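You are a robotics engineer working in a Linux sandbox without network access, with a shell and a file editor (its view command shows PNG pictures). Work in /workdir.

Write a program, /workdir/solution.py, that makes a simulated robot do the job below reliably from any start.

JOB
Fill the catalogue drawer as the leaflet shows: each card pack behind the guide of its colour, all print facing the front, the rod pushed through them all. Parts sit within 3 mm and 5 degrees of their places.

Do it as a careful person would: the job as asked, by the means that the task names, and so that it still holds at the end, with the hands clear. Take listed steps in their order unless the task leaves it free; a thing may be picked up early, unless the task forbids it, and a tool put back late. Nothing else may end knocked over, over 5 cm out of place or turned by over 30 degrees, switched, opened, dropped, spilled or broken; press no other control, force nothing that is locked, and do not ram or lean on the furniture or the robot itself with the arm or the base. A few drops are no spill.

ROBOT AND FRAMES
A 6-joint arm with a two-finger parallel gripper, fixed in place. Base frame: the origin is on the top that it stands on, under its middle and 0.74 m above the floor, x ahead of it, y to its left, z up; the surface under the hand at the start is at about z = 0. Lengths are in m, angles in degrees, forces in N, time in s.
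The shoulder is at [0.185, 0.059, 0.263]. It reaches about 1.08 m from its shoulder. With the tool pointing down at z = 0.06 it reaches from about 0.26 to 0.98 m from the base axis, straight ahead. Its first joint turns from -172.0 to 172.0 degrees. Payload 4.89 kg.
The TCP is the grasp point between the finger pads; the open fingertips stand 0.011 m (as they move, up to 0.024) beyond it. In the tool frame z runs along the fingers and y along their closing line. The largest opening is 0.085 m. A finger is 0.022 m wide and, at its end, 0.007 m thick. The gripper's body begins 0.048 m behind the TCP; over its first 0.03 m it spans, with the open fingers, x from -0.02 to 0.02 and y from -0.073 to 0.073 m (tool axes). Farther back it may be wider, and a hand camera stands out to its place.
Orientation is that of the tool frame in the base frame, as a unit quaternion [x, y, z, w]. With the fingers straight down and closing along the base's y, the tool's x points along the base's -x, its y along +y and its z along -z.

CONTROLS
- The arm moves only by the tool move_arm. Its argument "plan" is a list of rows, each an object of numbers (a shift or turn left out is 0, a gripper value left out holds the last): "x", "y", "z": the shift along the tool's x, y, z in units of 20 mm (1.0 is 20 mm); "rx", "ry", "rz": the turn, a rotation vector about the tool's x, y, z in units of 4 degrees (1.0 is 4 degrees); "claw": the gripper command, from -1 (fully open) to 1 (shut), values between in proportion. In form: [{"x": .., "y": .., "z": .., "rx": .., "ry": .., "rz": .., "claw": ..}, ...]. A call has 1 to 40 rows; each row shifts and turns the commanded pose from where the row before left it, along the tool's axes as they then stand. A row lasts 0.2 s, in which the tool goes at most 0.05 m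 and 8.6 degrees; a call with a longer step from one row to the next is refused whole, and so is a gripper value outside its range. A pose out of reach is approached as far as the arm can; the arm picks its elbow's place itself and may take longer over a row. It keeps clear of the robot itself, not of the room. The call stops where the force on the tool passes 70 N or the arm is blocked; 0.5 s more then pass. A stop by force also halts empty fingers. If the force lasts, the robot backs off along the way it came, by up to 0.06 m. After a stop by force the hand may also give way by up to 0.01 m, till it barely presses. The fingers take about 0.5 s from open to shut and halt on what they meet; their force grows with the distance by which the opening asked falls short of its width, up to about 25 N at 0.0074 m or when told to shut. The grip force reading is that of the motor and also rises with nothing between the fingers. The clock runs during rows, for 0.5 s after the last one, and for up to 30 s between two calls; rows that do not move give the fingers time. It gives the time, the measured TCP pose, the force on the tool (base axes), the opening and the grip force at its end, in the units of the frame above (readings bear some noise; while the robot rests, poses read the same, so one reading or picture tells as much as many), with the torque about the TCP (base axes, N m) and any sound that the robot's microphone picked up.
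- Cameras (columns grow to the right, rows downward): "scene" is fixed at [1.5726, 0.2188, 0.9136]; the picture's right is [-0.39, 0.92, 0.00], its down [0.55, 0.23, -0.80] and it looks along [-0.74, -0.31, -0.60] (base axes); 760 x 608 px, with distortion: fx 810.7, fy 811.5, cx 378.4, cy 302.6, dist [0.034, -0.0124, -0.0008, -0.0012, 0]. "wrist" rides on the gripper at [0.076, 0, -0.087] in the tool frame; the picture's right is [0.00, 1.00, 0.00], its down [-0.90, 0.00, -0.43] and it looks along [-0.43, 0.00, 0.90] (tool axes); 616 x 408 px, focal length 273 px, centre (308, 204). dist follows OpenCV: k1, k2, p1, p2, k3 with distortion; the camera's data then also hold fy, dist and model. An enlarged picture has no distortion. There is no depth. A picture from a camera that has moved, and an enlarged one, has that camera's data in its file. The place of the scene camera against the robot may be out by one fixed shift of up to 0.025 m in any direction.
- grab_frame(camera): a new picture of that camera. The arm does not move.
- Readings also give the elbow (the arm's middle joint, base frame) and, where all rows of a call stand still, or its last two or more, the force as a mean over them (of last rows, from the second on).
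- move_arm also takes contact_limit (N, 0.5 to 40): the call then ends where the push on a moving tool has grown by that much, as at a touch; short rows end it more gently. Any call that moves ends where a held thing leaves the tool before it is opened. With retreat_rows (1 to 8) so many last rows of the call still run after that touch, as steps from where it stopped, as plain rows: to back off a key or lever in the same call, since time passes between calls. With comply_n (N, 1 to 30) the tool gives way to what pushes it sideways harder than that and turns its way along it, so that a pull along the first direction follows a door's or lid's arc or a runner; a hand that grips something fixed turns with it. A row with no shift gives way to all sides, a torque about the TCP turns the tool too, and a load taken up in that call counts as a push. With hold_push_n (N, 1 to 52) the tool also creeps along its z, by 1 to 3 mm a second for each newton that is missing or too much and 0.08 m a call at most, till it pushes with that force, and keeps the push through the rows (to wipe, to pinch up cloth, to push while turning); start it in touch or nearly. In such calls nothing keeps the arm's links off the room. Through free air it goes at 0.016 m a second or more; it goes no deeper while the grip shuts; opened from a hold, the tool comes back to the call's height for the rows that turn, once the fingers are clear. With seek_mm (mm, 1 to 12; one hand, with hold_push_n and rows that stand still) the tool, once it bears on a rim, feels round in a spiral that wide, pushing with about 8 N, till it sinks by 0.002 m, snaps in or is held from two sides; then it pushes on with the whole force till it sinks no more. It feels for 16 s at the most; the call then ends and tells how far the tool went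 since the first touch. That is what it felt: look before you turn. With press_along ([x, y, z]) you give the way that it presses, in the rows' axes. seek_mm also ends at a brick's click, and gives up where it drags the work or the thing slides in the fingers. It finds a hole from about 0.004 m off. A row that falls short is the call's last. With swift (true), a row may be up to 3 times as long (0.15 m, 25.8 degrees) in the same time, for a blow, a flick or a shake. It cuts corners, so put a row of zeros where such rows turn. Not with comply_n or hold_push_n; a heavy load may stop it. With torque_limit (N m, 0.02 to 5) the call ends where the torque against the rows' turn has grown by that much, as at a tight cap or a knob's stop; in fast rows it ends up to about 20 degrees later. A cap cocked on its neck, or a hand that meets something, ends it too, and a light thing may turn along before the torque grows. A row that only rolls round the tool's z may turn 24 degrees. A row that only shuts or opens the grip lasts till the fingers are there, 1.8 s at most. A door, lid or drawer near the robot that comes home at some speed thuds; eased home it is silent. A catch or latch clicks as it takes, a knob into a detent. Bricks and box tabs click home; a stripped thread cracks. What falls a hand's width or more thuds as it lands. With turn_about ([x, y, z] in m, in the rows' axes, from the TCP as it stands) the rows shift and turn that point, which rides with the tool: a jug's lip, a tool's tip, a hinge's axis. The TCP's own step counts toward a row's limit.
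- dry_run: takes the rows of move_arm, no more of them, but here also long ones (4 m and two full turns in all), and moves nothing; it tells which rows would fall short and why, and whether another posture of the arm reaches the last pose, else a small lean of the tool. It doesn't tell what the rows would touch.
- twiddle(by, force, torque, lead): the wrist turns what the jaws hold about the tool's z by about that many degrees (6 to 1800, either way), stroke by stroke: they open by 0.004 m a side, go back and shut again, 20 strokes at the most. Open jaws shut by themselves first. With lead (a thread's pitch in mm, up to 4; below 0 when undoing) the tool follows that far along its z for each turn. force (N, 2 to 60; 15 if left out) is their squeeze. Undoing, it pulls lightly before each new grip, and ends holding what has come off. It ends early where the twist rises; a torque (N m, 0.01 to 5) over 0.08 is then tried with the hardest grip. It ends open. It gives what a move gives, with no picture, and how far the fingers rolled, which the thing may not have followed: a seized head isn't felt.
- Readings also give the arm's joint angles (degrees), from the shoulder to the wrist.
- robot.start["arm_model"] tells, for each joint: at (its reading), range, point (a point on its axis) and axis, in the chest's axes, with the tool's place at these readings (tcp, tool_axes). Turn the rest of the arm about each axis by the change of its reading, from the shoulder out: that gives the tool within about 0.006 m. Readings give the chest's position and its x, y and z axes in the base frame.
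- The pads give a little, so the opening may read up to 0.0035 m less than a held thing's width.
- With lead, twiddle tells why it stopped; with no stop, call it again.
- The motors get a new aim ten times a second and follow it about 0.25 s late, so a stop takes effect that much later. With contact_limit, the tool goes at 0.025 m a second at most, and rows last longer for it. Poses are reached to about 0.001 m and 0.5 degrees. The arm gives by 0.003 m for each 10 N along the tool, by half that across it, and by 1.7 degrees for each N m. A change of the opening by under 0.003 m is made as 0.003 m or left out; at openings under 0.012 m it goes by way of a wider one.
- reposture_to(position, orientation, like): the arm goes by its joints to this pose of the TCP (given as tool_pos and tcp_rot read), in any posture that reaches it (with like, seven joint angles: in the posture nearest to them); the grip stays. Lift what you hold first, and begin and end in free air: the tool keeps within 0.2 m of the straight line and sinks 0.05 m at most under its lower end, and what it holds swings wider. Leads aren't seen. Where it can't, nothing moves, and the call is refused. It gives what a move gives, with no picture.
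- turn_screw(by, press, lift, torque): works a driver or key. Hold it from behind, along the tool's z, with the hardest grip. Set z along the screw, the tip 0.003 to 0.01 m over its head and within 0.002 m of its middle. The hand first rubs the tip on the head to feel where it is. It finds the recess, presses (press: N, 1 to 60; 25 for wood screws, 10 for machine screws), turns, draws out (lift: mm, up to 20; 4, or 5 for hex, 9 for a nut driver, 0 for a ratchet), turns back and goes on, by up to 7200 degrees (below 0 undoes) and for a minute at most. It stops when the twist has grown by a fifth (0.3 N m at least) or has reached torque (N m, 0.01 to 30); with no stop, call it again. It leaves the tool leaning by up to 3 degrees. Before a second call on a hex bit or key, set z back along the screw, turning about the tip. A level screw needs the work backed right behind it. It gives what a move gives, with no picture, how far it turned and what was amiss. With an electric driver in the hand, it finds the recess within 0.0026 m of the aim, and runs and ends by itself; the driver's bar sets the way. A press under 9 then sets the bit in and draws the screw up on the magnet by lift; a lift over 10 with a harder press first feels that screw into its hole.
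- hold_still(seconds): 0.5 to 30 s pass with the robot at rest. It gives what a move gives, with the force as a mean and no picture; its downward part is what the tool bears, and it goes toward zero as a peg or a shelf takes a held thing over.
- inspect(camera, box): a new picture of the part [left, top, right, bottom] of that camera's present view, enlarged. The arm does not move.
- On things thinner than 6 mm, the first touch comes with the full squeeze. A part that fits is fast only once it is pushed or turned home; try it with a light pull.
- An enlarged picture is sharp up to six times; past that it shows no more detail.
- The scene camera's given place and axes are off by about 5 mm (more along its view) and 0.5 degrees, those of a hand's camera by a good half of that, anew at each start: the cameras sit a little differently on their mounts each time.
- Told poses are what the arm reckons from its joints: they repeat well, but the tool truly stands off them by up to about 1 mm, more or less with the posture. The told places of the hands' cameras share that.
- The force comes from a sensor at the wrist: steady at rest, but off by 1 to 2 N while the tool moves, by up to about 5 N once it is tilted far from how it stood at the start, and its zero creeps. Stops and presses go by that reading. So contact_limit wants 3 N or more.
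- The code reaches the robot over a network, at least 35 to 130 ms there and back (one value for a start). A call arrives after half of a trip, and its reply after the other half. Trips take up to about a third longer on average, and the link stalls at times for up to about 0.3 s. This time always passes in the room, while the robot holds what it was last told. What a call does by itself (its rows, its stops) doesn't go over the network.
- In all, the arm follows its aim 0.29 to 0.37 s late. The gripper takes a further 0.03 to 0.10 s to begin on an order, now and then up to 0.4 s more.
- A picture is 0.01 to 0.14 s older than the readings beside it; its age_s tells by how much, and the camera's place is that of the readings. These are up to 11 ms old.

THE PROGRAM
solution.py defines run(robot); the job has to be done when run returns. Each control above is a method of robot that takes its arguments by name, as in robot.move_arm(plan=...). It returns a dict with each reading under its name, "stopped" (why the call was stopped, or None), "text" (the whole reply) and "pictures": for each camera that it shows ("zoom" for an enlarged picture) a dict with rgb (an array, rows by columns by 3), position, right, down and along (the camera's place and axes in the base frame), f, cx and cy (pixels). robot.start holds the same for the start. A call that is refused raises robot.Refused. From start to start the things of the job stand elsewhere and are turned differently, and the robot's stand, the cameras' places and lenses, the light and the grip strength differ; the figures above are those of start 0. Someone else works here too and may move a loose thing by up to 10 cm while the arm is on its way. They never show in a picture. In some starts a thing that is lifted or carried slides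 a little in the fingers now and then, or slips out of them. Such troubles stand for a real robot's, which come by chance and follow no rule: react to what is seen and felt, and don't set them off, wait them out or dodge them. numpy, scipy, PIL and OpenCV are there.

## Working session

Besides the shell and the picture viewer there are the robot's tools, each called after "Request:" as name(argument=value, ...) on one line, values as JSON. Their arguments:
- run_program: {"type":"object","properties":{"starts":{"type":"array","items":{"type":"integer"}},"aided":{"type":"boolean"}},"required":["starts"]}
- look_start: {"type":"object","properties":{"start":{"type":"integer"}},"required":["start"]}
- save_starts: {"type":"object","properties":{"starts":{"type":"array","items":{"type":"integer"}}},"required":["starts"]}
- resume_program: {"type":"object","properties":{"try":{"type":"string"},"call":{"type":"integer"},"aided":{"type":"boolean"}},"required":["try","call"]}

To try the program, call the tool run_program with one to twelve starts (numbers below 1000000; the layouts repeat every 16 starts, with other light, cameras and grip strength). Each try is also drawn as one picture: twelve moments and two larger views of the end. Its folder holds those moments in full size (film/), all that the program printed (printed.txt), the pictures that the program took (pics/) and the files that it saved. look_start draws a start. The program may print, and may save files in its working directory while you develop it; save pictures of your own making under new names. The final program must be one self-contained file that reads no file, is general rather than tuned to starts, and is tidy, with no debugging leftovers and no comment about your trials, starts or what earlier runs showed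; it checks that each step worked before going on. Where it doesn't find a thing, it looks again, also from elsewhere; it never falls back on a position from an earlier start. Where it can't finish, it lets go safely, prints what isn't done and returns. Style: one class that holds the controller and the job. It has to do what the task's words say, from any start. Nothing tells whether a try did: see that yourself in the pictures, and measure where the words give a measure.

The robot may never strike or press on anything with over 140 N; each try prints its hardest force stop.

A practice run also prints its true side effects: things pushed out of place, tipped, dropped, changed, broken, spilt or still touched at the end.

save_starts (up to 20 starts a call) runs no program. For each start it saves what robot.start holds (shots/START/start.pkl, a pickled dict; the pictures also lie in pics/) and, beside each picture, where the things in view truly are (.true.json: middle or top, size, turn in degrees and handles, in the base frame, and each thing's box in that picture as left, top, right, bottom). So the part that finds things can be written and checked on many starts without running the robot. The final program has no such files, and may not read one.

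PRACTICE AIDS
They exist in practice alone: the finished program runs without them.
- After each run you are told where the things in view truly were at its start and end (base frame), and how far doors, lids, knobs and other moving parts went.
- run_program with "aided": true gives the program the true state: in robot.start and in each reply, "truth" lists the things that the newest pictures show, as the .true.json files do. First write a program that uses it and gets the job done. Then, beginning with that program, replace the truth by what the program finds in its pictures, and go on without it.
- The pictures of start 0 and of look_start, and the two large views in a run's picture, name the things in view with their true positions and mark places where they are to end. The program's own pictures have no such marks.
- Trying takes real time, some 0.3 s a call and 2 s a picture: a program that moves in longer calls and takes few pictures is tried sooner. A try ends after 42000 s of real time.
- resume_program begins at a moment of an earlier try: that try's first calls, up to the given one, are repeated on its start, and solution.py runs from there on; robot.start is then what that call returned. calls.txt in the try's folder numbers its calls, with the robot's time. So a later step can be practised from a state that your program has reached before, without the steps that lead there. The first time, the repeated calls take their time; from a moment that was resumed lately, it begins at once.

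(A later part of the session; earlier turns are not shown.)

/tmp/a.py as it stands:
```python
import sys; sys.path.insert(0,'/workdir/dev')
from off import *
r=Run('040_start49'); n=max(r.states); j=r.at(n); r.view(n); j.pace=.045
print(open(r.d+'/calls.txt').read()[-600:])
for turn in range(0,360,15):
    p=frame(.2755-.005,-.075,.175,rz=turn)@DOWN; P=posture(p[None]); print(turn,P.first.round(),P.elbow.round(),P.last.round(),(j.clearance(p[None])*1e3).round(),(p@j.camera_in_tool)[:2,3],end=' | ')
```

```bash
cd /workdir && cat src/c.py
```

```text
    # ------------------------------------------------------------------------------ handling

    def release_height(self, name, grasp):
        """How far over its seat a part is when the fingertips come down to the guide behind it."""
        if name not in PACKS[1:]:
            return 0.0
        tips = apply(grasp, [(-0.011, 0, FINGERTIP), (0.011, 0, FINGERTIP)])
        return BOARD_HEIGHT + 0.0018 - tips[:, 2].min()

    def fits_drawer(self, name, grasp):
        """Whether a part that is held like this can be set into its seat."""
        seat = self.poses["drawer"] @ SEATS[name] @ grasp
        poses = np.array([raised(seat, self.release_height(name, grasp) + z) for z in (0, 0.01, 0.11)])
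        opening = THICKNESS[name] + 0.004
        return (grasp[2, 2] < -0.8 and reachable(*poses)
                and self.clearance(poses, [name], opening, bare=True).min() > 0.0008)

    def can_take(self, name, grasp):
        poses = np.array([drawn_back(self.poses[name] @ grasp, d) for d in (0, 0.01, 0.02)])
        opening = width_at(name, grasp) + FINGER_ROOM
        return reachable(*poses) and self.clearance(poses, [name], opening).min() > 0.002

    def choose_grasp(self, name):
        """A grasp that takes a part from where it is straight into its seat, or None."""
        if name in PACKS:
            places = [(20 * abs(x), x, PACK_HEIGHT - 0.012) for x in np.linspace(-0.05, 0.05, 41)]
        else:
            places = [(cost, TAB[name.split()[0]], TAB_HEIGHT - depth)
                      for cost, depth in enumerate((0.016, 0.013, 0.01))]
        options = [(cost + abs(tilt) / 15, pinch(x, z, tilt, turn))
                   for cost, x, z in places for tilt in range(-35, 36, 5) for turn in (0, 180)]
        return next((grasp for _, grasp in sorted(options, key=lambda option: option[0])
                     if self.can_take(name, grasp) and self.fits_drawer(name, grasp)), None)

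    def hover(self, name, grasp):
        self.grip(width_at(name, grasp) + FINGER_ROOM)
        self.travel(self.within_reach(drawn_back(self.poses[name] @ grasp, 0.04)))

    def close_on(self, name, grasp):
        goal, width = self.poses[name] @ grasp, width_at(name, grasp)
        if not self.feel([(drawn_back(goal, 0.02), 0.01), (goal, 0.005)]):
            self.lose(name, "is in the fingers' way")
        if by_edges(grasp):
            # The fingertips have to touch what the part lies on, and go deeper as they close.
            self.grip(width + 0.005)
            self.feel([(goal @ frame(z=0.004), 0.0005)], 3)
            self.grip(width - 0.009)
        else:
            self.grip(0)
        if not max(width - 0.004, 0.0015) < self.opening < width + 0.002:
            self.grip(self.opening + 0.01)
            self.lose(name, "isn't between the fingers")
        self.held, self.grasp, self.taken_from = name, grasp, self.poses[name]
        self.in_hand = inv(self.aim) @ self.taken_from

    def pick(self, name, grasp, spread):
        """Look once more from close by, then close the fingers on the thing."""
        self.hover(name, grasp)
        camera = "wrist" if self.aim[2, 2] < -0.3 else "scene"
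        if not self.refit([self.close_view(camera, self.outline(name))], name, spread,
                          self.poses[name]):
            self.lose(name)
        self.close_on(name, grasp)

    def lift(self, height):
        start = self.aim[2, 3]
        if not (self.rise(start + min(height, 0.025), 0.008) and self.rise(start + height)):
            raise RuntimeError("the hand is held back")

    def release(self, room=0.004):
        self.held = None
        self.grip(self.opening + room)
        self.move(drawn_back(self.aim, 0.025), 0.008)
        self.rise(0.2)

    def set_down(self, place):
        goal = place @ inv(self.in_hand)
        self.travel(raised(goal, 0.05))
        self.feel([(raised(goal, 0.008), 0.005), (raised(goal, -0.002), 0.001)])
        self.release(FINGER_ROOM)

    def put_back(self):
        """Set the held thing down where it was taken from or, failing that, where the hand is."""
        try:
            self.set_down(self.taken_from)
        except RuntimeError:
            if self.held:
                self.feel([(raised(self.aim, -self.aim[2, 3]), 0.004)])
                self.release(FINGER_ROOM)

    # --------------------------------------------------------------------- packs and guides

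    def over_seat(self, height, forward=0.0, aside=0.0, turn=0.0):
        """The tool pose that puts the held part that far above, ahead of and beside its seat."""
        seat = self.poses["drawer"] @ SEATS[self.held]
        return seat @ frame(aside, -forward, height, rz=turn) @ inv(self.in_hand)

    def off_seat(self, name):
        return between(self.poses["drawer"] @ SEATS[name], self.poses[name])

    def foot_ends(self):
        """Where both ends of the held part's lower edge are, from the middle of its seat."""
        return apply(frame(*self.off_seat(self.held)), [(-0.065, 0, 0), (0.065, 0, 0)])

    def check_drawer(self, views):
        if not self.refit(views, "drawer", ON_TABLE / 2, level(self.poses["drawer"])):
            self.lose("drawer")

    def check_hold(self, drawer_too=True):
        """Measure how the held thing sits in the fingers, and where the drawer is."""
        part, drawer = self.outline(self.held), self.outline("drawer")
        views = [self.close_view("scene", np.r_[part, drawer]), self.close_view("wrist", part)]
        if drawer_too:
            self.check_drawer([views[0], self.close_view("wrist", drawer)])
        guesses = [self.tool @ frame(z=0.015, rx=roll) @ frame(z=-0.015) @ self.in_hand
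                   for roll in (0, -3, 3)]
        if not self.refit(views, self.held, IN_FINGERS, *guesses):
            raise RuntimeError(f"the {self.held} doesn't sit in the fingers as it should")
        self.in_hand = inv(self.tool) @ self.poses[self.held]

    def lower_pack(self):
        """Pass in front of the last guide's tab, then go down between the drawer's walls."""
        rim, end = RIM - FLOOR, self.release_height(self.held, inv(self.in_hand))
        self.feel([(self.over_seat(0.104, 0.003), 0.008), (self.over_seat(0.07, 0.003), 0.005),
                   (self.over_seat(rim + 0.004), 0.005), (self.over_seat(rim - 0.003), 0.002),
                   (self.over_seat(end + 0.001), 0.004)])
        if self.foot_ends()[:, 2].max() > end + 0.004:
            raise RuntimeError(f"the {self.held} met something on its way down")
        aside, behind_seat, _ = self.foot_ends().mean(0)
        if np.hypot(aside, behind_seat) > 0.0006:
            self.feel([(self.over_seat(end + 0.001, behind_seat, -aside), 0.001)])

    def enter_grooves(self, aside):
        """Ease the guide past the rim with a wiggle that dies away; tell whether it is in."""
        rim, beats = RIM - FLOOR, np.arange(39)
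        heights = np.interp(beats, [0, 30, 38], [rim + 0.0015, rim - 0.002, rim - 0.005])
        swings = np.sin(np.outer(beats, [1.1, 0.5, 0.75])) * np.minimum((38 - beats) / 8, 1)[:, None]
        wiggle = swings * [0.0023, 0.001, 0.7] + [0, aside, 0]
        self.feel([(self.over_seat(rim + 0.003), 0.002)])
        self.follow([self.over_seat(z, *rest) for z, rest in zip(heights, wiggle)], contact_limit=9)
        self.check_hold(drawer_too=False)
        return self.foot_ends()[:, 2].max() < rim - 0.001

    def lower_guide(self):
        above = RIM - FLOOR + 0.006
        if not self.feel([(self.over_seat(0.09, 0.001), 0.008), (self.over_seat(above), 0.005)]):
            raise RuntimeError(f"the {self.held} met something on its way down")
        # The end that is farther from the fingers jams when it rubs, so keep off its side.
        aside = 0.012 * inv(self.in_hand)[0, 3]
        for _ in range(5):
            self.check_hold()
            if self.enter_grooves(aside):
                for more in np.sign(aside) * np.array([0, 0.0008, -0.0008]):
                    self.feel([(self.over_seat(z, 0, aside + more), pace) for z, pace in (
                        (self.foot_ends()[:, 2].mean(), 0.001), (0.006, 0.003), (0.0005, 0.002))], 7)
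                    if self.foot_ends()[:, 2].max() < 0.005:
                        return
            self.move(raised(self.aim, above - self.foot_ends()[:, 2].min()), 0.005)
        raise RuntimeError(f"the {self.held} doesn't go into its grooves")

    def in_seat(self, name, tolerance=0.003):
        seat, middle = self.poses["drawer"] @ SEATS[name], frame(*SHAPES[name].bounds.mean(0))
        off = between(seat @ middle, self.poses[name] @ middle)
        off[2] = max(off[2], 0)
        return norm(off[:3]) < tolerance and norm(off[3:]) < 5

    def sits_right(self, views, name, tolerance=0.003):
        return (self.refit(views, name, IN_SEAT, self.poses["drawer"] @ SEATS[name])
                and self.in_seat(name, tolerance))

    def locate_part(self, name):
        if name in GUIDES and name not in self.poses:
            self.locate_guides()
        if name in self.last_seen or name not in self.poses:
            self.locate_fallen(name)
        elif name in PACKS:
            self.locate_pack(name)
        else:
            self.locate_guide(name)

    def take_part(self, name):
        for _ in range(5):
            self.last_seen[name] = self.poses[name]
            grasp = self.choose_grasp(name)
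            if grasp is not None:
                self.pick(name, grasp, ON_TABLE / 2 if name in PACKS else IN_SLOT)
                return self.lift(CARRY_HEIGHT + FLOOR)
            grasps = self.possible_grasps(name)
            if grasps:
                self.lay_at_edge(name, grasps)
            else:
                self.drag_clear(name)
        raise RuntimeError(f"there is no way to grip the {name}")

    def seat_part(self, name):
        self.travel(self.over_seat(CARRY_HEIGHT))
        self.check_hold()
        if name in PACKS:
            self.lower_pack()
        else:
            self.lower_guide()
        self.release()
        # A pack has some play between its guides till the rod has centred it.
        tolerance = 0.0045 if name in PACKS else 0.003
        views = [self.close_view(camera, self.outline("drawer")) for camera in ("wrist", "scene")]
        if not (self.sits_right(views, name, tolerance)
                or self.sits_right(views + self.locate_drawer(), name, tolerance)):
            self.lose(name, "doesn't sit in its place")

    def file_part(self, name):
        if "drawer" not in self.poses:
            self.locate_drawer()
        if self.held and not self.fits_drawer(name, self.grasp):
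            self.put_back()
        if not self.held:
            self.locate_part(name)
            if not self.in_seat(name):
                self.take_part(name)
        if self.held:
            self.seat_part(name)
        self.seated.append(name)
```

```bash
cd /workdir && cat src/d.py src/e.py
```

```text
    # ------------------------------------------------------------------------- fallen parts

    def right_way_up(self, views, name, poses):
        """For each pose, how well the guide's tab or the pack's hole shows where it would be."""
        if name in GUIDES:
            tab = self.random.uniform(*SHAPES[name].boxes[1], (60, 3))
            return self.coloured(views, self.colour_maps(views, name), apply_all(poses, tab)).mean(1)
        discs = [[[(r * np.cos(a), y, HOLE_HEIGHT - FLOOR + r * np.sin(a)) for a in range(12)]
                  for r in (0.002, 0.007)] for y in SHAPES[name].bounds[:, 1]]
        light = self.colours_at(views, [view.rgb.max(2) + 1 for view in views],
                                np.array([apply(pose, discs) for pose in poses]))
        hole, paper = np.moveaxis(np.percentile(light, 75, axis=-1), -1, 0)
        slant = unit(apply_all(inv(poses), [self.eye(view)[:3, 3] for view in views]))[..., 1].T
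        weights = np.maximum(slant[..., None] * [-1, 1], 0) ** 2
        return np.average(np.nan_to_num(1 - hole / paper), axis=(0, 2), weights=weights)

    def fit_fallen(self, views, name, guesses):
        """Measure a pack or guide that may lie any way round; tell whether it was there."""
        guesses = [pose for guess in guesses for pose in half_turns(name, guess)]
        if not (guesses and self.refit(views, name, FALLEN, *guesses, least=0.7)):
            return False
        poses, matches = zip(*[self.measure(views, name, pose, IN_SEAT)
                               for pose in half_turns(name, self.poses[name])])
        poses = np.array(poses)
        pose = poses[np.argmax(matches + self.right_way_up(views, name, poses) + 0.1 * poses[:, 2, 2])]
        one_sided = name in GUIDES and TAB[name.split()[0]]
        self.poses[name] = pose if one_sided else self.facing(views, name, pose)
        return True

    def look_round(self, place, reach, height):
        """Views from three sides and from the scene camera of what is within reach of a place."""
        points = place + reach * np.r_[np.eye(2, 3), -np.eye(2, 3)]
        views = [self.look_at(points, height * apply(frame(rz=way), (0.52, 0, 1)))
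                 for way in self.random.uniform(0, 60) + np.array([0, 120, 240])]
        return views + [self.close_view("scene", points)]

    def locate_fallen(self, name):
        """Search for a part where it was last seen or, if that was done, on the whole table."""
        self.grip(0.085)
        self.poses.pop(name, None)
        if name in self.last_seen:
            middle, extent = self.last_seen.pop(name)[:2, 3], (0.27, 0.27)
            views = self.look_round(np.r_[middle, 0.04], 0.2, 0.3)
        else:
            views, middle, extent = self.survey(), self.middle, (0.6, 0.45)
        places = [apply(guess, SHAPES[name].boxes[0].mean(0))
                  for guess in self.search_fallen(views, name, middle, extent, 0.008)]
        while places:
            views = self.look_round(places[0], 0.075, 0.22)
            guesses = self.search_fallen(views, name, places[0][:2], (0.11, 0.11), 0.004)
            if self.fit_fallen(views, name, guesses):
                return
            places = [place for place in places if norm(place - places[0]) > 0.08]
        raise RuntimeError(f"the {name} isn't to be seen")

    def locate_table_edge(self):
        """Measure the table's free edge, where it passes the middle of the work area."""
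        along = apply(inv(self.table), [*self.middle, 0])[0]
        stretch = apply(self.table, [(along + x, TABLE_EDGE + y, 0)
                                     for x in (-0.15, 0.15) for y in (-0.06, 0.06)])
        views = [self.look_at(stretch, y * self.table[:3, 1] + [0, 0, 0.28]) for y in (0.15, 0.03)]
        pose, match = max((self.measure(views, "table", self.table @ frame(y=y), ALONG_WALL)
                           for y in np.linspace(-0.06, 0.06, 7)), key=lambda fit: fit[1])
        if match < 0.75:
            raise RuntimeError("the table's edge isn't to be seen")
        self.table = pose

    def possible_grasps(self, name):
        """The grasps that can take a part from where it lies, the safest first."""
        pose = self.poses[name]
        ranked = sorted(spare_grasps(name), key=lambda option: option[0] + (pose @ option[1])[2, 2])
        return [grasp for _, grasp in ranked
                if (pose @ grasp)[2, 2] < -0.45 and self.can_take(name, grasp)]

    def drag_clear(self, name):
        """Press on a part that the fingers can't get round, and draw it to where there is room."""
        def room_along(shift):
            return sum(min(self.room(edges + share * shift, ["table", name]).min(), 0.03)
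                       for share in (0.2, 0.6, 1))

        shape, pose = SHAPES[name], self.poses[name]
        edges = apply(pose, shape.starts[:, :3])
        shift = max((distance * frame(rz=heading(pose) + way)[:3, 0]
                     for way in range(0, 360, 15) for distance in (0.055, 0.025)), key=room_along)
        points = apply(pose, self.random.uniform(*shape.boxes[0], (300, 3)))
        points = points[np.argsort(0.3 * norm(points - points.mean(0), axis=1) - points[:, 2])]
        for point, turn in itertools.product(points[:60], range(0, 360, 45)):
            touch = frame(*point, rz=heading(self.aim) + turn) @ pinch(0, 0)
            path = np.array([raised(touch, 0.05), touch, frame(*shift) @ touch])
            if reachable(*path) and self.clearance(path, ["table", name], 0).min() > 0.005:
                self.grip(0)
                self.travel(path[0])
                self.feel([(raised(touch, 0.025), 0.005), (raised(touch, -0.003), 0.001)])
                self.move(frame(*shift) @ self.aim, 0.002, hold_push_n=5)
                self.lift(0.06)
                break
        self.locate_fallen(name)

    def way_to_edge(self, name, grasps):
        """One of the grasps, and where it can lay the part flat, jutting over the table's edge."""
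        lying, along = self.poses[name], apply(inv(self.table), [*self.middle, 0])[0]
        try:
            for turn, x, roll in itertools.product((0, 90, -90, 180), (0, -0.06, -0.15), (0, 180)):
                pose = frame(rz=turn) @ frame(rx=90) @ frame(rz=roll)
                box = apply(pose, corners(SHAPES[name].bounds))
                shift = [along + x, TABLE_EDGE - OVERHANG, 0] - box.min(0)
                place = self.poses[name] = self.table @ frame(*shift) @ pose
                if self.room(apply(place, SHAPES[name].starts[:, :3]), ["table", name]).min() < 0.02:
                    continue
                above = inv(place) @ raised(place, 0.006)
                grasp = next((each for each in grasps if self.can_take(name, above @ each)), None)
                if grasp is not None and (turn or self.choose_grasp(name) is not None):
                    return grasp, place
            raise RuntimeError(f"there is no place to lay the {name} down")
        finally:
            self.poses[name] = lying

    def lay_at_edge(self, name, grasps):
        """Move a fallen part to the table's edge, where the fingers can get at both its faces."""
        self.locate_table_edge()
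        grasp, place = self.way_to_edge(name, grasps)
        self.hover(name, grasp)
        self.close_on(name, grasp)
        self.lift(0.06)
        self.set_down(place)
        views = self.look_round(apply(place, SHAPES[name].bounds.mean(0)), 0.075, 0.22)
        if not self.fit_fallen(views, name, [place]):
            self.lose(name)

    # ------------------------------------------------------------------------------ the rod

    def rod_at(self, depth):
        """The rod's pose when its tip is that far behind the drawer's front face."""
        return self.poses["drawer"] @ frame(x=FRONT_FACE - depth - ROD_TIP, z=HOLE_HEIGHT)

    def rod_depth(self):
        return FRONT_FACE - apply(inv(self.poses["drawer"]) @ self.poses["rod"], (ROD_TIP, 0, 0))[0]

    def stroke_end(self, grasp, depth):
        """How deep the hand can bring the rod from that depth on, without a new hold."""
        depths = np.r_[np.arange(depth, ROD_HOME, 0.003), ROD_HOME]
        poses = np.array([self.rod_at(each) @ grasp for each in depths])
        gaps = self.clearance(poses, ["rod"], width_at("rod", grasp) + 0.005, bare=True)
        free = gaps > np.clip(gaps[0] - 0.0005, 0.0015 if depth > 0 else 0.004, 0.004)
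        free &= apply(inv(self.poses["drawer"]), poses[:, :3, 3])[:, 0] > FRONT_FACE + 0.027
        return depths[max(np.cumprod(free).sum() - 1, 0)] if reachable(poses[0]) else depth

    def longest_stroke(self, holds, depth, enough):
        """Of holds given as (x, z, tilt, turn), the one that gets the rod farthest, and how far."""
        ends = [self.stroke_end(pinch(*hold), depth) for hold in holds]
        best = np.argmax([(end if end < enough else enough + 0.01) - 0.0003 * abs(hold[2])
                          for hold, end in zip(holds, ends)])
        return pinch(*holds[best]), ends[best]

    def rod_grasp(self):
        """A grasp that takes the rod from where it lies well into the drawer, or None."""
        holds = itertools.product(np.arange(-0.03, 0.045, 0.008), [-0.006], range(0, -31, -5), (180, 0))
        holds = [hold for hold in holds if self.can_take("rod", pinch(*hold))]
        grasp, end = self.longest_stroke(holds, ROD_READY, 0.11) if holds else (None, 0)
        return grasp if end > 0.04 else None

    def turn_for_rod(self):
        """The least turn of the drawer that leaves the rod room in front of it."""
        drawer, options = self.poses["drawer"], []
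        lane = np.array([(FRONT_FACE + x, 0, HOLE_HEIGHT) for x in np.arange(0.02, 0.27, 0.01)])
        sides = SHAPES["drawer"].starts[::4, :3]
        for turn in range(-24, 25, 2):
            pose = drawer @ PIVOT @ frame(rz=turn) @ inv(PIVOT)
            strayed = between(self.drawer_home, pose)
            ahead, beside = (self.room(apply(pose, points), ["table", "drawer", *SEATS]).min()
                             for points in (lane, sides))
            if turn == 0:
                options.append((min(ahead, 0.029) + 0.003, turn, pose))
            elif abs(strayed[5]) < 26.5 and norm(strayed[:2]) < 0.04 and beside > 0.004:
                options.append((min(ahead, 0.029) - 0.00015 * abs(turn), turn, pose))
        try:
            for _, turn, self.poses["drawer"] in sorted(options, key=lambda option: -option[0]):
                if self.rod_grasp() is not None:
                    return turn
            raise RuntimeError("there is no room for the rod in front of the drawer")
        finally:
            self.poses["drawer"] = drawer

    def turn_drawer(self, turn):
        """Swing the drawer's front aside by pushing on the end of its front board."""
        side = -np.sign(turn)
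        touch = frame(FRONT_FACE - 0.008, side * 0.088, FRONT_TOP - 0.018 + FINGERTIP, rz=-90) @ DOWN
        ready = self.poses["drawer"] @ frame(y=side * 0.007) @ touch
        self.grip(0)
        self.travel(raised(ready, 0.05))
        arc = [self.poses["drawer"] @ PIVOT @ frame(rz=angle) @ inv(PIVOT) @ touch
               for angle in np.linspace(0, turn, 5)]
        if self.feel([(ready, 0.008)]):
            self.feel([(pose, 0.004) for pose in arc], 25)
            self.poses["drawer"] = level(self.aim @ inv(touch))
            self.move(self.poses["drawer"] @ frame(y=side * 0.007) @ touch)
        self.lift(0.09)

    def clear_way(self):
        for _ in range(4):
            self.locate_drawer()
            turn = self.turn_for_rod()
            if turn == 0:
                return
            self.turn_drawer(turn)
        raise RuntimeError("there is no room for the rod in front of the drawer")

    def take_rod(self):
        self.locate_rod()
        self.clear_way()
        self.pick("rod", self.rod_grasp(), IN_SLOT)
        heights = np.arange(0.012, 0.05, 0.002)
        self.lift(heights[self.clearance(np.array([raised(self.aim, z) for z in heights])).argmax()])

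    def show_rod(self):
        """Hold the rod over the drawer, across the scene camera's view, and measure it there."""
        place = self.find("drawer")[:2, 3]
        across = heading(self.lenses["scene"].told)
        options = [frame(*place, 0.14, rz=across + turn) @ inv(self.in_hand) for turn in (0, 180)]
        self.travel(min(options, key=lambda pose: (not reachable(pose), len(sweep(self.aim, pose)))))
        self.check_hold()

    def way_to_hole(self):
        """Tool poses that bring the rod down, with its knob swung aside if need be, and in line."""
        grasp, ready, ways = inv(self.in_hand), self.rod_at(ROD_READY), []
        for swing in range(-24, 25, 2):
            beside = ready @ frame(ROD_TIP, 0, 0.005, rz=swing) @ frame(-ROD_TIP) @ grasp
            ways.append(np.r_[sweep(raised(beside, 0.11), beside, 0.005),
                              sweep(beside, ready @ grasp, 0.005)])
        return min(ways, key=lambda way: overreach(way) + 0.02 * len(way)
                   + (np.maximum(1 - self.clearance(way) / 0.02, 0) ** 3).sum())

    def start_rod(self):
        """Bring the rod's tip through the drawer's front, and on as far as one grip allows."""
        if self.held != "rod":
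            self.take_rod()
        self.show_rod()
        way = self.way_to_hole()
        self.travel(way[0])
        try:
            if not self.follow(way, contact_limit=4):
                raise RuntimeError("the rod met something on its way down")
            self.check_drawer([self.close_view("scene", self.outline("drawer"))])
            self.enter_hole()
        except RuntimeError:
            self.follow(way[norm(way - self.aim, axis=(1, 2)).argmin()::-1])
            raise
        self.threaded = self.rod_depth()
        self.release()

    def enter_hole(self):
        grasp = inv(self.in_hand)
        end = self.stroke_end(grasp, ROD_READY)
        for y, z in 0.002 * np.array([(0, 0), (0, 1), (0, -1), (1, 0), (-1, 0)]):
            before, inside = (self.rod_at(depth) @ frame(0, y, z) @ grasp for depth in (-0.005, 0.012))
            if self.feel([(before, 0.003), (inside, 0.0015)], 6):
                self.feel([(self.rod_at(depth) @ grasp, 0.003) for depth in (0.013, end)], 8)
                if self.rod_depth() > min(end - 0.005, 0.06):
                    return
            self.move(self.aim @ self.in_hand @ frame(x=self.rod_depth() + 0.005) @ grasp, 0.005)
        raise RuntimeError("the rod doesn't go into its hole")

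    def resting_rod(self):
        """The threaded rod's pose: its knob hangs down as far as the holes or the table let it."""
        depth = self.threaded
        sag = min(2 * HOLE_PLAY / (depth - 0.008), 0.0092 / (0.25 - depth)) if depth < 0.175 else 0
        hole = frame(FRONT_FACE, 0, HOLE_HEIGHT - HOLE_PLAY, ry=np.degrees(sag))
        return self.poses["drawer"] @ hole @ frame(x=-depth - ROD_TIP)

    def gauge_rod(self):
        """Measure how deep the rod is in."""
        self.find("drawer")
        guess = self.poses["rod"] = self.resting_rod()
        outside = boxes_mm((1000 * (ROD_TIP + self.threaded), 130, -20, 20, 0, 9))[0]
        views = [self.look_at(apply(guess, corners(outside)), guess[:3, :3] @ (0.05, y, 0.24))
                 for y in (-0.06, 0.06)]
        self.check_drawer([self.close_view("scene", self.outline("drawer"))])
        if not self.refit(views, "rod", IN_HOLE, self.resting_rod()):
            self.lose("rod")
        self.threaded = min(self.rod_depth(), ROD_HOME)
        self.poses["rod"] = self.resting_rod()

    def advance_rod(self):
        """Take a new hold, lift the rod level so that it doesn't drag the packs, and push it on.

        Tells whether that stroke was meant to bring it home.
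        """
        places = [*np.arange(ROD_COLLAR - 0.018, ROD_TIP + self.threaded + 0.035, -0.012), ROD_KNOB]
        holds = [hold for hold in itertools.product(places, [-0.004], range(30, -31, -10), (180, 0))
                 if self.can_take("rod", pinch(*hold))]
        if not holds:
            raise RuntimeError("there is no room to take hold of the rod")
        grasp, end = self.longest_stroke(holds, self.threaded, ROD_HOME)
        self.hover("rod", grasp)
        self.close_on("rod", grasp)
        legs = [(self.threaded, 0.002), (max(self.threaded, end - 0.005), 0.003),
                (end + 0.003 * (end == ROD_HOME), 0.0007)]
        try:
            self.feel([(self.rod_at(depth) @ frame(z=-0.001) @ grasp, pace) for depth, pace in legs], 5)
        finally:
            self.poses["rod"] = self.tool @ inv(grasp)
            self.threaded = min(self.rod_depth(), ROD_HOME)
        self.release()
        return end == ROD_HOME

    def push_rod_home(self):
        self.gauge_rod()
        for _ in range(8):
            last_stroke = self.advance_rod()
            self.gauge_rod()
            if last_stroke and self.threaded > ROD_HOME - 0.002:
                self.seated.append("rod")
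                return
        raise RuntimeError("the rod doesn't go all the way in")

    # ------------------------------------------------------------------------------ the job

    def persist(self, step, *arguments):
        """Do a step; after a setback, draw back and go at it again."""
        for tries_left in range(4, -1, -1):
            try:
                return step(*arguments)
            except RuntimeError as trouble:
                if not tries_left:
                    raise
                print(f"Trying again: {trouble}.")
                self.rise(0.23)

    def check_all(self):
        views = self.locate_drawer() + [self.close_view("scene", self.outline("drawer"))]
        self.seated = ["rod"] + [name for name in PARTS if self.sits_right(views, name)]

    def let_go(self):
        try:
            if self.held:
                self.put_back()
            self.rise(0.23)
        except (RuntimeError, self.robot.Refused) as trouble:
            print(f"While letting go: {trouble}.")

    def run(self):
        try:
            self.persist(self.get_bearings)
            for name in PARTS:
                self.persist(self.file_part, name)
            self.persist(self.start_rod)
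            self.persist(self.push_rod_home)
            self.persist(self.check_all)
        except (RuntimeError, self.robot.Refused) as trouble:
            print(f"Stopping: {trouble}.")
            self.let_go()
        missing = [name for name in (*PARTS, "rod") if name not in self.seated]
        print(f"Not in place: {', '.join(missing)}." if missing else "The drawer is filled.")


def run(robot):
    DrawerJob(robot).run()
```

```bash
cd /workdir && sed -n 320,515p src/a.py
```

```text
    back = unit(np.cross(side, along))
    forearm_end = wrist + WRIST_AHEAD * back - WRIST_SIDE * side
    cosine = ((forearm_end ** 2).sum(1) - UPPER_ARM ** 2 - FOREARM ** 2) / (2 * UPPER_ARM * FOREARM)
    last = np.arctan2((np.cross(back, across) * along).sum(1), (back * across).sum(1))
    bend = np.arccos(np.clip(cosine, -1, 1))
    forearm = (np.tan(bend / 2)[:, None] * np.cross(forearm_end, side) - forearm_end) / 2
    spheres = np.stack([forearm / 2, forearm / 4, -0.01 * side, 0.06 * side, WRIST_SIDE * side], 1)
    return SimpleNamespace(first=np.degrees(first), elbow=np.degrees(bend), last=np.degrees(last),
                           camera_gap=norm(np.cross(camera, side), axis=1),
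                           sideways=np.degrees(np.arcsin(0.999 * (along * side).sum(1))),
                           spheres=SHOULDER + forearm_end[:, None] + spheres)


def overreach(poses):
    """By how many degrees in all the poses pass the joints' limits."""
    joints = posture(np.array(poses))
    return np.maximum([-105.7 - joints.first, 17 - joints.elbow, joints.elbow - 157.5,
                       abs(joints.sideways) - 58, abs(joints.last) - 171,
                       25 - 200 * joints.camera_gap], 0).sum()


def reachable(*poses):
    return overreach(poses) == 0


def sweep(start, goal, pace=0.045):
    """Poses along a straight line, turning the way that keeps the last joint in its range."""
    joints = posture(np.array([start, goal]))
    spin = np.diff(joints.first - joints.last)[0]
    rest = between(frame(rz=spin) @ start, goal)[3:]
    shift = goal[:3, 3] - start[:3, 3]
    turn_pace = min(8.0, 400 * pace)
    count = int(np.ceil(max(norm(shift) / pace, (abs(spin) + norm(rest)) / turn_pace, 0.5)))
    share = np.arange(1, count + 1)[:, None] / count
    poses = frames(share * [0, 0, 0, 0, 0, spin]) @ start @ frames(share * np.r_[0, 0, 0, rest])
    poses[:, :3, 3] = start[:3, 3] + share * shift
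    return poses


# ---------------------------------------------------------------------------------- pictures


def project(view, points):
    """Pixels of points that are given in the camera's axes."""
    return points[..., :2] / np.maximum(points[..., 2:], 1e-3) * view.focal + view.centre


def in_picture(view, pixels, margin):
    return ((pixels > margin) & (pixels < view.size - 1 - margin)).all(-1)


def sample(image, pixels):
    return cv2.remap(image, pixels.astype(np.float32), None, cv2.INTER_LINEAR,
                     borderMode=cv2.BORDER_REPLICATE)


def scan_edges(view, to_camera, starts, ends, span):
    """Look for edges on a line across each piece of a model's edge, span to either side.

    Gives the steps along that line in pixels, the clarity (0 to 1) and exact place of the edge at
    each step, and how many pixels the piece moves with each number of its pose and the camera's.
    """
    local = apply(to_camera, starts)
    pixels = project(view, local)
    tangents = unit(project(view, apply(to_camera, ends)) - pixels)
    normals = tangents @ [[0, 1], [-1, 0]]
    scale = view.focal / np.maximum(local[:, 2], 0.02)
    count = np.ceil(2 * max(span * scale.mean(), 2)) + 2
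    steps = 0.5 * np.arange(-count, count + 1)
    line = pixels[:, None] + steps[:, None] * normals[:, None]
    profile = sum(sample(view.image, line + d * tangents[:, None]) for d in (-1.5, 0, 1.5)) / 3
    contrast = norm(profile[:, 2:] - profile[:, :-2], axis=2)
    before, peak, after = contrast[:, :-2], contrast[:, 1:-1], contrast[:, 2:]
    fine = np.clip(0.25 * (before - after) / np.minimum(before - 2 * peak + after, -1e-6), -1, 1)
    plane = np.c_[normals, -(normals * (pixels - view.centre)).sum(1) / view.focal]
    own = plane @ to_camera[:3, :3]
    slopes = np.c_[own, np.radians(np.cross(starts, own)), -plane, np.radians(np.cross(plane, local))]
    return SimpleNamespace(steps=steps[2:-2], places=steps[2:-2] + fine, scale=scale.mean(),
                           clarity=((peak >= after) & (peak > before)) * np.clip(peak / 6 - 0.5, 0, 1),
                           slopes=slopes * scale[:, None], pieces=np.arange(len(starts)))


def importance(scans, free):
    """Each piece's share in fixing the pose: a short end may count as much as a long side."""
    slopes = [scan.slopes * free / scan.scale / 0.001 for scan in scans]
    every = np.concatenate(slopes)
    doubt = inv(every.T @ every / len(every) + 0.3 * np.eye(12))
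    shares = [(part @ doubt * part).sum(1) + 0.5 for part in slopes]
    return [part / sum(map(np.sum, shares)) for part in shares]


def settle(scans, free, total):
    """A robust least-squares step onto the nearest edges, and the share that lie on one."""
    normal, pull, match = np.eye(12), -total, 0.0
    for scan, share in zip(scans, importance(scans, free)):
        best = scan.pieces, (scan.clarity / (1 + (2 * scan.places / scan.steps[0]) ** 2)).argmax(1)
        offsets, clarity = scan.places[best], scan.clarity[best]
        noise = np.hypot(0.4, 0.00015 * scan.scale)
        match += share @ (clarity * np.exp(-0.5 * (offsets / (noise + 0.0005 * scan.scale)) ** 2))
        weights = clarity / (1 + (offsets / noise / 2) ** 2) ** 2 * min(1, 40 / len(offsets))
        slopes = scan.slopes * free / noise
        normal = normal + slopes.T @ (weights[:, None] * slopes)
        pull = pull + slopes.T @ (weights * offsets / noise)
    return np.linalg.solve(normal, pull), match


def balanced(rgb, grey):
    """The picture in units of the grey, with overexposed white kept white."""
    colours, glare = rgb / grey, np.clip((rgb - 225) / 20, 0, 1)
    return colours + glare * (1.05 * colours.max(2, keepdims=True) - colours)


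def colour_map(view, grey, name, shade):
    """How well each pixel has a thing's colour (0 to 1); NaN on the robot's dark parts.

    A pixel that is only too dark gets the value of shade.
    """
    hue, saturation, value = cv2.split(cv2.cvtColor(balanced(view.rgb, grey), cv2.COLOR_RGB2HSV))
    middle, tolerance, least, most, dark, bright = COLOURS[name]
    margin = np.minimum.reduce([(tolerance - abs((hue - middle + 180) % 360 - 180)) / 6,
                                (saturation - least) / 0.08, (most - saturation) / 0.08,
                                np.maximum((value - dark) / (bright - dark), shade) - 0.5])
    if name == "leaflet":
        margin = cv2.morphologyEx(margin, cv2.MORPH_CLOSE, np.ones((25, 25)))
    return np.where((value < 0.55) & (saturation < 0.25), np.nan, np.clip(margin + 0.5, 0, 1))


class DrawerJob:
    """The arm's controller, what it knows of the table, and the steps of the job."""

    def __init__(self, robot):
        self.robot = robot
        self.random = np.random.default_rng(0)
        self.held = None
        self.grasp = None
        self.in_hand = None
        self.taken_from = None
        self.pace = 0.045
        self.read(robot.start)
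        self.aim = self.tool
        self.mounts = {"wrist": np.eye(4), "scene": np.eye(4)}
        self.lenses = {name: self.as_view(name, robot.start["pictures"][name])
                       for name in self.mounts}
        self.camera_in_tool = inv(self.tool) @ self.lenses["wrist"].told
        scene = self.lenses["scene"].told
        self.middle = scene[:2, 3] + scene[:2, 2] * (0.05 - scene[2, 3]) / scene[2, 2]
        self.grey = {}
        self.poses = {}
        self.leaflet = None
        self.table = None
        self.seated = []
        self.drawer_home = None
        self.last_seen = {}
        self.threaded = 0.0

    # ------------------------------------------------------------------------------- motion

    def read(self, reply):
        self.tool = np.eye(4)
        self.tool[:3, :3] = Rotation.from_quat(reply["tcp_rot"]).as_matrix()
        self.tool[:3, 3] = reply["tool_pos"]
        self.opening = reply["gripper_width"]
        self.force = np.array(reply["wrist_force"])
        self.stopped = reply.get("stopped")
        if self.held:
            self.poses[self.held] = self.tool @ self.in_hand
            width = width_at(self.held, inv(self.in_hand))
            if self.opening < max(0.4 * width, width - 0.007):
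                name, self.held = self.held, None
                self.lose(name, "slipped out of the fingers")

    def lose(self, name, how="isn't where it was"):
        """Forget where a thing is, so that it is searched for, and break off the step."""
        if name in self.poses:
            self.last_seen[name] = self.poses.pop(name)
        raise RuntimeError(f"the {name} {how}")

    def follow(self, path, **options):
        """Run through the poses; tell whether the arm got to the end without a stop."""
        for begin in range(0, len(path), 39):
            poses = np.array([self.aim, *path[begin:begin + 39]])
            rows = [between(a, b) / [0.02, 0.02, 0.02, 4, 4, 4] for a, b in zip(poses, poses[1:])]
            plan = [dict(zip(("x", "y", "z", "rx", "ry", "rz"), map(float, row))) for row in rows]
            reply = self.robot.move_arm(plan=plan + [{"x": 0.0}], **options)
            self.read(reply)
            self.aim = poses[-1]
            miss = between(self.aim, self.tool)
            if self.stopped or norm(miss[:3]) > 0.008 or norm(miss[3:]) > 3:
                line = np.concatenate([sweep(a, b, 0.0005) for a, b in zip(poses, poses[1:])])
                off = norm((line - self.tool)[:, :3, 3], axis=1) + norm(line - self.tool, axis=(1, 2)) / 20
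                self.aim = line[off.argmin()] if off.min() < 0.0025 else self.tool
                return False
            # The commanded pose isn't told: let its estimate drift toward the readings.
            if norm(self.force) < 5:
                self.aim = self.aim @ frame(*0.1 * miss)
        return True
```

```bash
cd /workdir && cat dev/debug.py dev/mk.sh dev/res.py dev/fall.py dev/off.py dev/drops.py dev/d2.py dev/x11.py dev/b.sh; ls runs | tail -20
```

```text
# ======================= development only =======================
import time as _time, pickle as _pickle, traceback as _tb
np.set_printoptions(suppress=True, linewidth=220, precision=2)
_LOG = open('log.txt', 'w')
def P(*a): print(*a, file=_LOG, flush=True)
_NAMES = {"catalogue drawer": "drawer", "brass drawer rod": "rod", "rod cradle": "cradle", "slotted stand": "stand", "leaflet": "leaflet"}
for _c in ORDER: _NAMES[_c + " card pack"] = _c + " pack"; _NAMES[_c + " guide board"] = _c + " guide"
def MM(v): return np.round(np.asarray(v) * [1e3, 1e3, 1e3, 1, 1, 1], 2)
class Spy:
    def __init__(s, r): s.r = r; s.start = r.start; s.Refused = r.Refused; s.T = {}; s.n = 0; s.clock = 0; s.take(r.start)
    def take(s, d):
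        for t in d.get('truth', None) or []:
            if t['name'] in _NAMES: s.T[_NAMES[t['name']]] = t
        s.clock = d.get('clock', s.clock)
    def __getattr__(s, k):
        def f(**kw):
            s.n += 1
            d = getattr(s.r, k)(**kw); s.take(d); s.last = d
            if k == 'move_arm':
                extra = {a: b for a, b in d.items() if 'sound' in a or 'heard' in a}
                P(f"  #{s.n} t={s.clock:.0f} move {len(kw['plan'])} {({a: b for a, b in kw.items() if a != 'plan'} or '')} p={np.round(np.array(d['tool_pos'])*1e3,1)} w={d['gripper_width']*1e3:.1f} F={d['wrist_force']} M={d['moment']}", d['stopped'] or '', extra or '', ' '.join(l for l in d['text'].splitlines() if 'short' in l or 'reach' in l or 'hear' in l or 'thud' in l)[:250])
            return d
        return f
class Dev(DrawerJob):
    def __init__(s, robot):
        s.states = []
        spy = Spy(robot)
        if len(robot.start.get('pictures', {})) < 2:
            spy.start = dict(robot.start, pictures={c: robot.grab_frame(camera=c)['pictures'][c] for c in ('scene', 'wrist')})
            if 'tool_pos' not in spy.start: spy.start = dict(robot.hold_still(seconds=0.5), pictures=spy.start['pictures'])
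        super().__init__(spy)
        if 'RESUME' in globals():
            import base64
            st = _pickle.loads(base64.b64decode(RESUME))
            if isinstance(st, list): st = min(st, key=lambda q: norm(q['tool'] - s.tool))
            for k, v in st.items():
                if k == 'T': spy.T = v
                elif k not in ('n', 'camera', 'tool', 'opening'): setattr(s, k, v)
            if s.table is None and s.leaflet is not None: s.table = frame(*s.leaflet[:2, 3], rz=90 * round(heading(s.leaflet) / 90))
    def err(s, name, pose):
        t = s.robot.T.get(name)
        if t is None: return ''
        c = apply(pose, SHAPES[name].bounds.mean(0) * [0, 0, 1]) if name != 'leaflet' else apply(pose, [0, .021, .133])
        return f"ERR {np.round((c - t['centre']) * 1e3, 1)} yaw {(heading(pose) - t['yaw'] + 180) % 360 - 180:.1f} tilt {t.get('tilt')}"
    def state(s):
        return dict(mounts=dict(s.mounts), poses=dict(s.poses), leaflet=s.leaflet, table=s.table, last_seen=dict(s.last_seen), grey=dict(s.grey), seated=list(s.seated), held=s.held, in_hand=s.in_hand, tool=s.tool, opening=s.opening, middle=s.middle, aim=s.aim, drawer_home=s.drawer_home, threaded=getattr(s, 'threaded', 0))
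    def as_view(s, camera, picture):
        v = super().as_view(camera, picture); v.n = s.robot.n
        if hasattr(s, 'drawer_home'):
            s.states.append(dict(s.state(), n=v.n, camera=camera, T=dict(s.robot.T)))
            _pickle.dump(s.states, open('states.pkl', 'wb'))
        return v
    def measure(s, views, name, guess, *a, **k):
        t = _time.process_time(); pose, match = super().measure(views, name, guess, *a, **k)
        P(f"measure{'0' if k.get('hunts') == 0 else ''} {name} pics {[v.n for v in views]} match {match:.2f} moved {MM(between(guess, pose))} {s.err(name, pose)} cpu {_time.process_time() - t:.1f}")
        return pose, match
    def search(s, views, name, *a, **k):
        t = _time.process_time(); pose, score = super().search(views, name, *a, **k)
        P(f"search {name} score {score:.2f} at {pose[:3, 3] * 1e3} {s.err(name, pose)} cpu {_time.process_time() - t:.1f}")
        return pose, score
    def search_fallen(s, views, name, *a, **k):
        t = _time.process_time(); r = super().search_fallen(views, name, *a, **k)
        P(f"search_fallen {name} n {len(r)} {s.err(name, r[0]) if r else ''} cpu {_time.process_time() - t:.1f}")
        return r
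    def calibrate(s, views, *a):
        t = _time.process_time(); m = super().calibrate(views, *a)
        P(f"calibrate {views[0].camera} pics {[v.n for v in views]} mount {MM(between(np.eye(4), s.mounts[views[0].camera]))} {s.err('drawer', s.poses['drawer'])} cpu {_time.process_time() - t:.1f}")
        return m
    def facing(s, views, name, pose):
        inks = [[round(float(s.ink(v, name, p)), 2) for v in views] for p in (pose, pose @ ABOUT)]
        P('ink', name, inks)
        pose = super().facing(views, name, pose); P('facing', name, s.err(name, pose)); return pose
    def check_hold(s, *a, **k):
        r = super().check_hold(*a, **k)
        P('HOLD', s.held, 'tool in part', MM(between(DOWN if s.in_hand[0, 0] > 0 else ABOUT @ DOWN, inv(s.in_hand))), 'vs seat', MM(between(s.poses['drawer'] @ SEATS[s.held], s.poses[s.held])))
        return r
    def feel(s, *a, **k):
        r = super().feel(*a, **k)
        if s.held: P('    feel', r, 'vs seat', MM(between(s.poses['drawer'] @ SEATS[s.held], s.poses[s.held])))
        return r
    def sits_right(s, views, name, *a):
        r = super().sits_right(views, name, *a)
        m = frame(*SHAPES[name].bounds.mean(0))
        P('SITS', name, r, MM(between(s.poses['drawer'] @ SEATS[name] @ m, s.poses[name] @ m)) if name in s.poses else '')
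        if name != 'rod' and name in s.poses: P('  back ink', [round(float(s.ink(v, name, s.poses[name] @ ABOUT)), 2) for v in views])
        return r
    def close_on(s, name, g):
        P('CLOSE', name, apply(g, (0, 0, FINGERTIP)) * 1e3, 'along', g[:3, 2], 'dir', np.sign(g[0, 0])); return super().close_on(name, g)
    def choose_grasp(s, name):
        g = super().choose_grasp(name)
        if g is not None: P('GRASP', name, apply(g, (0, 0, FINGERTIP)) * 1e3, 'tilt', np.degrees(np.arcsin(g[0, 2])).round(), 'dir', np.sign(g[0, 0]))
        return g
def _trace(k):
    def f(s, *a, **kw):
        P(f"> {k} {[x for x in a if isinstance(x, (str, float, int))]} (after call {s.robot.n})")
        try: r = getattr(DrawerJob, k)(s, *a, **kw)
        except Exception as e: P(f"! {k}: {e!r}"); raise
        if isinstance(r, (bool, np.bool_, float)): P(f"< {k} {r}")
        return r
    setattr(Dev, k, f)
for _k in "survey get_bearings locate locate_pack locate_guides locate_rod pick file_part lower_pack lower_guide release let_go in_place clear_way thread_rod nudge set_aside stand_up turn_drawer enter_grooves start_rod take_rod show_rod check_all enter_hole gauge_rod advance_rod locate_guide push_rod_home locate_drawer locate_fallen lay_at_edge drag_clear locate_table_edge fit_fallen take_part".split():
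    if hasattr(DrawerJob, _k): _trace(_k)
def run(robot):
    job = Dev(robot)
    try: experiment(job)
    except Exception: P(_tb.format_exc()); print(_tb.format_exc()[-100:])
    T = job.robot.T
    if 'drawer' in T:
        D = frame(*T['drawer']['centre'][:2], rz=T['drawer']['yaw']); offs = {}
        if 'drawer' in job.poses and abs(between(D, job.poses['drawer'])[5]) < 1: D = frame(*D[:2, 3], rz=heading(job.poses['drawer']))
        for n in SEATS:
            if n in T: offs[n] = MM(between(D @ SEATS[n] @ frame(*SHAPES[n].bounds.mean(0) * [0, 0, 1]), frame(*T[n]['centre'], rz=T[n]['yaw'])))[[0, 1, 2, 5]]
        for n in offs:
            if norm(offs[n][:3]) < 50 or n in job.seated: P('TRUE', n, offs[n])
        w = max(offs, key=lambda n: norm(offs[n][:3])); P('WORST', w, offs[w], 'yaw', max(abs(o[3]) for o in offs.values()))
def experiment(job): job.run()
#!/bin/sh
# mk.sh [experiment file]: dev build of solution.py
cd /workdir; cat src/[a-z].py > src/main.py; cat src/main.py dev/debug.py $1 > solution.py; python3 -m py_compile solution.py
# res.py run call : append the state at that picture call to solution.py
import sys,pickle,base64
st=[s for s in pickle.load(open(f'/workdir/runs/{sys.argv[1]}/states.pkl','rb')) if s['n']==int(sys.argv[2])][0]
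open('/workdir/solution.py','a').write(f"\nRESUME={base64.b64encode(pickle.dumps(st))!r}\n")
# multi-resume build: recovers the fallen part at any DROP moment of the given runs
import sys,os,pickle,base64; sys.path.insert(0,'/workdir/dev')
from drops import drops
open('/tmp/xf.py','w').write('''
def experiment(job):
    name = job.fallen
    c = job.robot.T[name]['centre']
    if %s: job.last_seen[name] = frame(c[0] + 0.05, c[1] + 0.04, 0.12)
    job.persist(job.file_part, name)
''' % ('whole' not in sys.argv))
os.system('cd /workdir; dev/mk.sh /tmp/xf.py')
F=pickle.load(open('/tmp/fallen.pkl','rb'))
out=[]; D=drops()
for i,(d,name,u,ns,at,t) in enumerate(D):
    st=[s for s in pickle.load(open(f'/workdir/runs/{d}/states.pkl','rb')) if s['n']==ns[-1]][0]
    st['fallen']=name
    for k in range(i):
        if D[k][0]==d: st['poses'][D[k][1]]=F[k]
    out.append(st)
open('/workdir/solution.py','a').write(f"\nRESUME={base64.b64encode(pickle.dumps(out))!r}\n")
import sys,os,glob,json,pickle,numpy as np,cv2,importlib.util
os.system('cd /workdir; cat src/[a-z].py > src/main.py')
sys.path[:0]=['/workdir/src','/workdir/dev']
from main import *
import main
from PIL import Image
from truth import layout
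np.set_printoptions(suppress=True,linewidth=220,precision=2)
NAMES = {"catalogue drawer": "drawer", "brass drawer rod": "rod", "rod cradle": "cradle", "slotted stand": "stand", "leaflet": "leaflet"}
for _c in ORDER: NAMES[_c + " card pack"] = _c + " pack"; NAMES[_c + " guide board"] = _c + " guide"
def MM(v): return np.round(np.asarray(v) * [1e3, 1e3, 1e3, 1, 1, 1], 2)
def tpose(name,t):
    p=frame(*t['centre'],rz=t['yaw'])
    if name=='leaflet': p=p@frame(y=-0.021)
    if name=='leaflet' or name in('drawer','stand','cradle') or ('pack' in name and t['centre'][2]<0.04): p[2,3]=0; return p
    return p@frame(z=-SHAPES[name].bounds.mean(0)[2])
_LF=json.load(open('/workdir/dev/leaflets.json'))
def true_poses(s): return {NAMES[n]:tpose(NAMES[n],t) for n,t in {**({'leaflet':_LF[str(s%16)]} if str(s%16) in _LF else {}),**layout(s)}.items() if n in NAMES}
def pic(f):
    c=json.load(open(f[:-4]+'.json')); c['rgb']=np.array(Image.open(f).convert('RGB')); return c
class Run:
    def __init__(s,d):
        s.d=d=glob.glob(f'/workdir/runs/{d}')[0]; s.start=int(d.split('start')[-1].split('_')[0])
        s.states={st['n']:st for st in pickle.load(open(d+'/states.pkl','rb'))}
        s.job=j=DrawerJob.__new__(DrawerJob); j.random=np.random.default_rng(0); j.pace=.045; j.stopped=None
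        s.at(min(s.states))
        j.lenses={c:j.as_view(c,pic(sorted(glob.glob(f'{d}/pics/*_{c}.png'))[0])) for c in('wrist','scene')}
        s.true=true_poses(s.start)
    def at(s,n):
        for k,v in s.states[n].items():
            if k not in('n','camera','T'): setattr(s.job,k,v.copy() if hasattr(v,'copy') else v)
        s.T=s.states[n]['T']; return s.job
    def file(s,n):
        fs=sorted(glob.glob(f'{s.d}/pics/*.png'),key=lambda f:int(os.path.basename(f).split('_')[0]))
        return fs[len(fs)-len(s.states)+sorted(s.states).index(n)]
    def view(s,n):
        j=s.job; keep=j.tool,j.opening; st=s.states[n]; j.tool,j.opening=st['tool'],st['opening']
        p=pic(s.file(n)); v=j.as_view(st['camera'],p); v.raw=p['rgb']; v.n=n; j.tool,j.opening=keep
        if st['camera']=='wrist': j.camera_in_tool=inv(st['tool'])@v.told
        return v
    def views(s,*ns): return [s.view(n) for n in ns]
def overlay(j,v,items=()):
    im=np.ascontiguousarray(v.raw.copy())
    for name,pose in items:
        a,b=j.visible_edges(v,name,pose)
        for p in project(v,apply(inv(j.eye(v))@pose,a)): cv2.circle(im,tuple(int(x) for x in np.round(p*16)),14,(0,255,255),-1,cv2.LINE_AA,4)
    return im
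def show(ims,cols=2,out='/tmp/o.png',scale=1):
    h=max(i.shape[0] for i in ims);w=max(i.shape[1] for i in ims);rows=-(-len(ims)//cols)
    W=np.zeros((h*rows,w*cols,3),np.uint8)
    for k,i in enumerate(ims): W[k//cols*h:k//cols*h+i.shape[0],k%cols*w:k%cols*w+i.shape[1]]=i
    if scale!=1: W=cv2.resize(W,None,fx=scale,fy=scale,interpolation=cv2.INTER_AREA)
    Image.fromarray(W).save(out)
from off import *
def drops(g='029*'):
    out=[]
    for d in sorted(glob.glob('/workdir/runs/'+g)):
        for l in open(d+'/log.txt'):
            if l.startswith('DROP'): out.append((os.path.basename(d),*eval(l[5:])))
    return out
import sys,time; sys.path.insert(0,'/workdir/dev')
from drops import *
from multiprocessing import Pool
F=pickle.load(open('/workdir/dev/fallen.pkl','rb')); D=drops()
cases=[(i,d,name,ns) for i,(d,name,u,ns,at,t) in enumerate(D)]+[(28,'037*','white guide',[7,9,11,12,14,16,18,19])]*4+[(27,'030*','white pack',[3,5,7,8,10,12,14,15])]
def one(a):
    k,(i,d,name,ns)=a; T=F[i]; r=Run(d); j=r.at(ns[-1]); j.random=np.random.default_rng(k); V=r.views(*ns[4:]); W=r.views(*ns[:4]); j.poses.pop(name,None)
    for q in range(i):
        if D[q][0]==d: j.poses[D[q][1]]=F[q]
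    M=frame(*SHAPES[name].boxes[0].mean(0)); c=(T@M)[:3,3]; t=time.time()
    G=j.search_fallen(W,name,c[:2]+.04,(.27,.27),.008); w=[round(norm((g@M)[:3,3]-c)*1e3) for g in G]
    G=j.search_fallen(V,name,c[:2],(.11,.11),.004)
    try: ok=j.fit_fallen(V,name,G)
    except RuntimeError as e: return f'{i} {name} {e}'
    if not ok: return f'{i} {name} {w} FAIL {len(G)}'
    e=MM(between(T@M,j.poses[name]@M)); m=j.measure(V,name,j.poses[name],IN_SEAT,hunts=0)[1]
    return f'{i} {name} {w} err {norm(e[:3]):.1f} {norm(e[3:]):.1f} m {m:.2f} {time.time()-t:.0f}s'
with Pool(4) as p: print('\n'.join(p.map(one,list(enumerate(cases)))))
def experiment(job):
    """fill the drawer, then drop the rod on purpose and take pictures"""
    rs = np.random.default_rng(int(abs(job.lenses['scene'].rgb.sum())) % 100000)
    job.persist(job.get_bearings)
    for name in PARTS: job.persist(job.file_part, name)
    name = 'rod'
    try:
        job.take_rod()
        place = job.find("drawer")[:2, 3]; across = heading(job.lenses["scene"].told)
        options = [frame(*place, 0.14, rz=across + turn) @ inv(job.in_hand) for turn in (0, 180)]
        path = job.route(min(options, key=lambda pose: (not reachable(pose), len(sweep(job.aim, pose)))))
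        k = min(rs.integers(0, 5), len(path) - 1)
        poses = [job.aim, *path[:k + 3]]
        plan = [dict(zip(("x", "y", "z", "rx", "ry", "rz"), map(float, between(a, b) / [0.02, 0.02, 0.02, 4, 4, 4]))) for a, b in zip(poses, poses[1:])]
        plan[min(k, len(plan) - 1)]['claw'] = 0.5
        job.held = None; job.read(job.robot.move_arm(plan=plan + [{'x': 0.0}])); job.aim = poses[-1]
        del job.poses[name]
    except RuntimeError as e:
        P('SKIP', e); k = -1
    at = (job.tool @ job.in_hand)[:2, 3]
    job.rise(0.23); job.grip(0.085)
    ns = [v.n for v in job.look_round(np.r_[at, 0.04], 0.2, 0.3)]
    t = job.robot.T[name]
    ns += [v.n for v in job.look_round(np.array(t['centre']), 0.14, 0.24)]
    P('DROP', (name, int(k), ns, at.round(3).tolist(), job.robot.T[name]))
#!/bin/sh
# brief log
for d in /workdir/runs/$1; do echo "== $d"; grep -E "^[>!]|^search|^CLOSE|^HOLD|^SITS|^facing|stopped|^TRUE|Error|thud" $d/log.txt | grep -vE "^> (release|fit_f|take_part|locate_table|enter_gr|lower_|pick)|^! (take_part|file_part)|^HOLD|^TRUE|force on the tool changed" | cut -c1-${3:-170} | head -${2:-45}; done
039_start49
039_start61
039_start80
039_start82
039_start83
039_start84
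039_start85
039_start88
039_start90
039_start91
040_start47
040_start49
041_start61
041_start80
041_start82
041_start83
041_start84
041_start85
041_start88
041_start91
```

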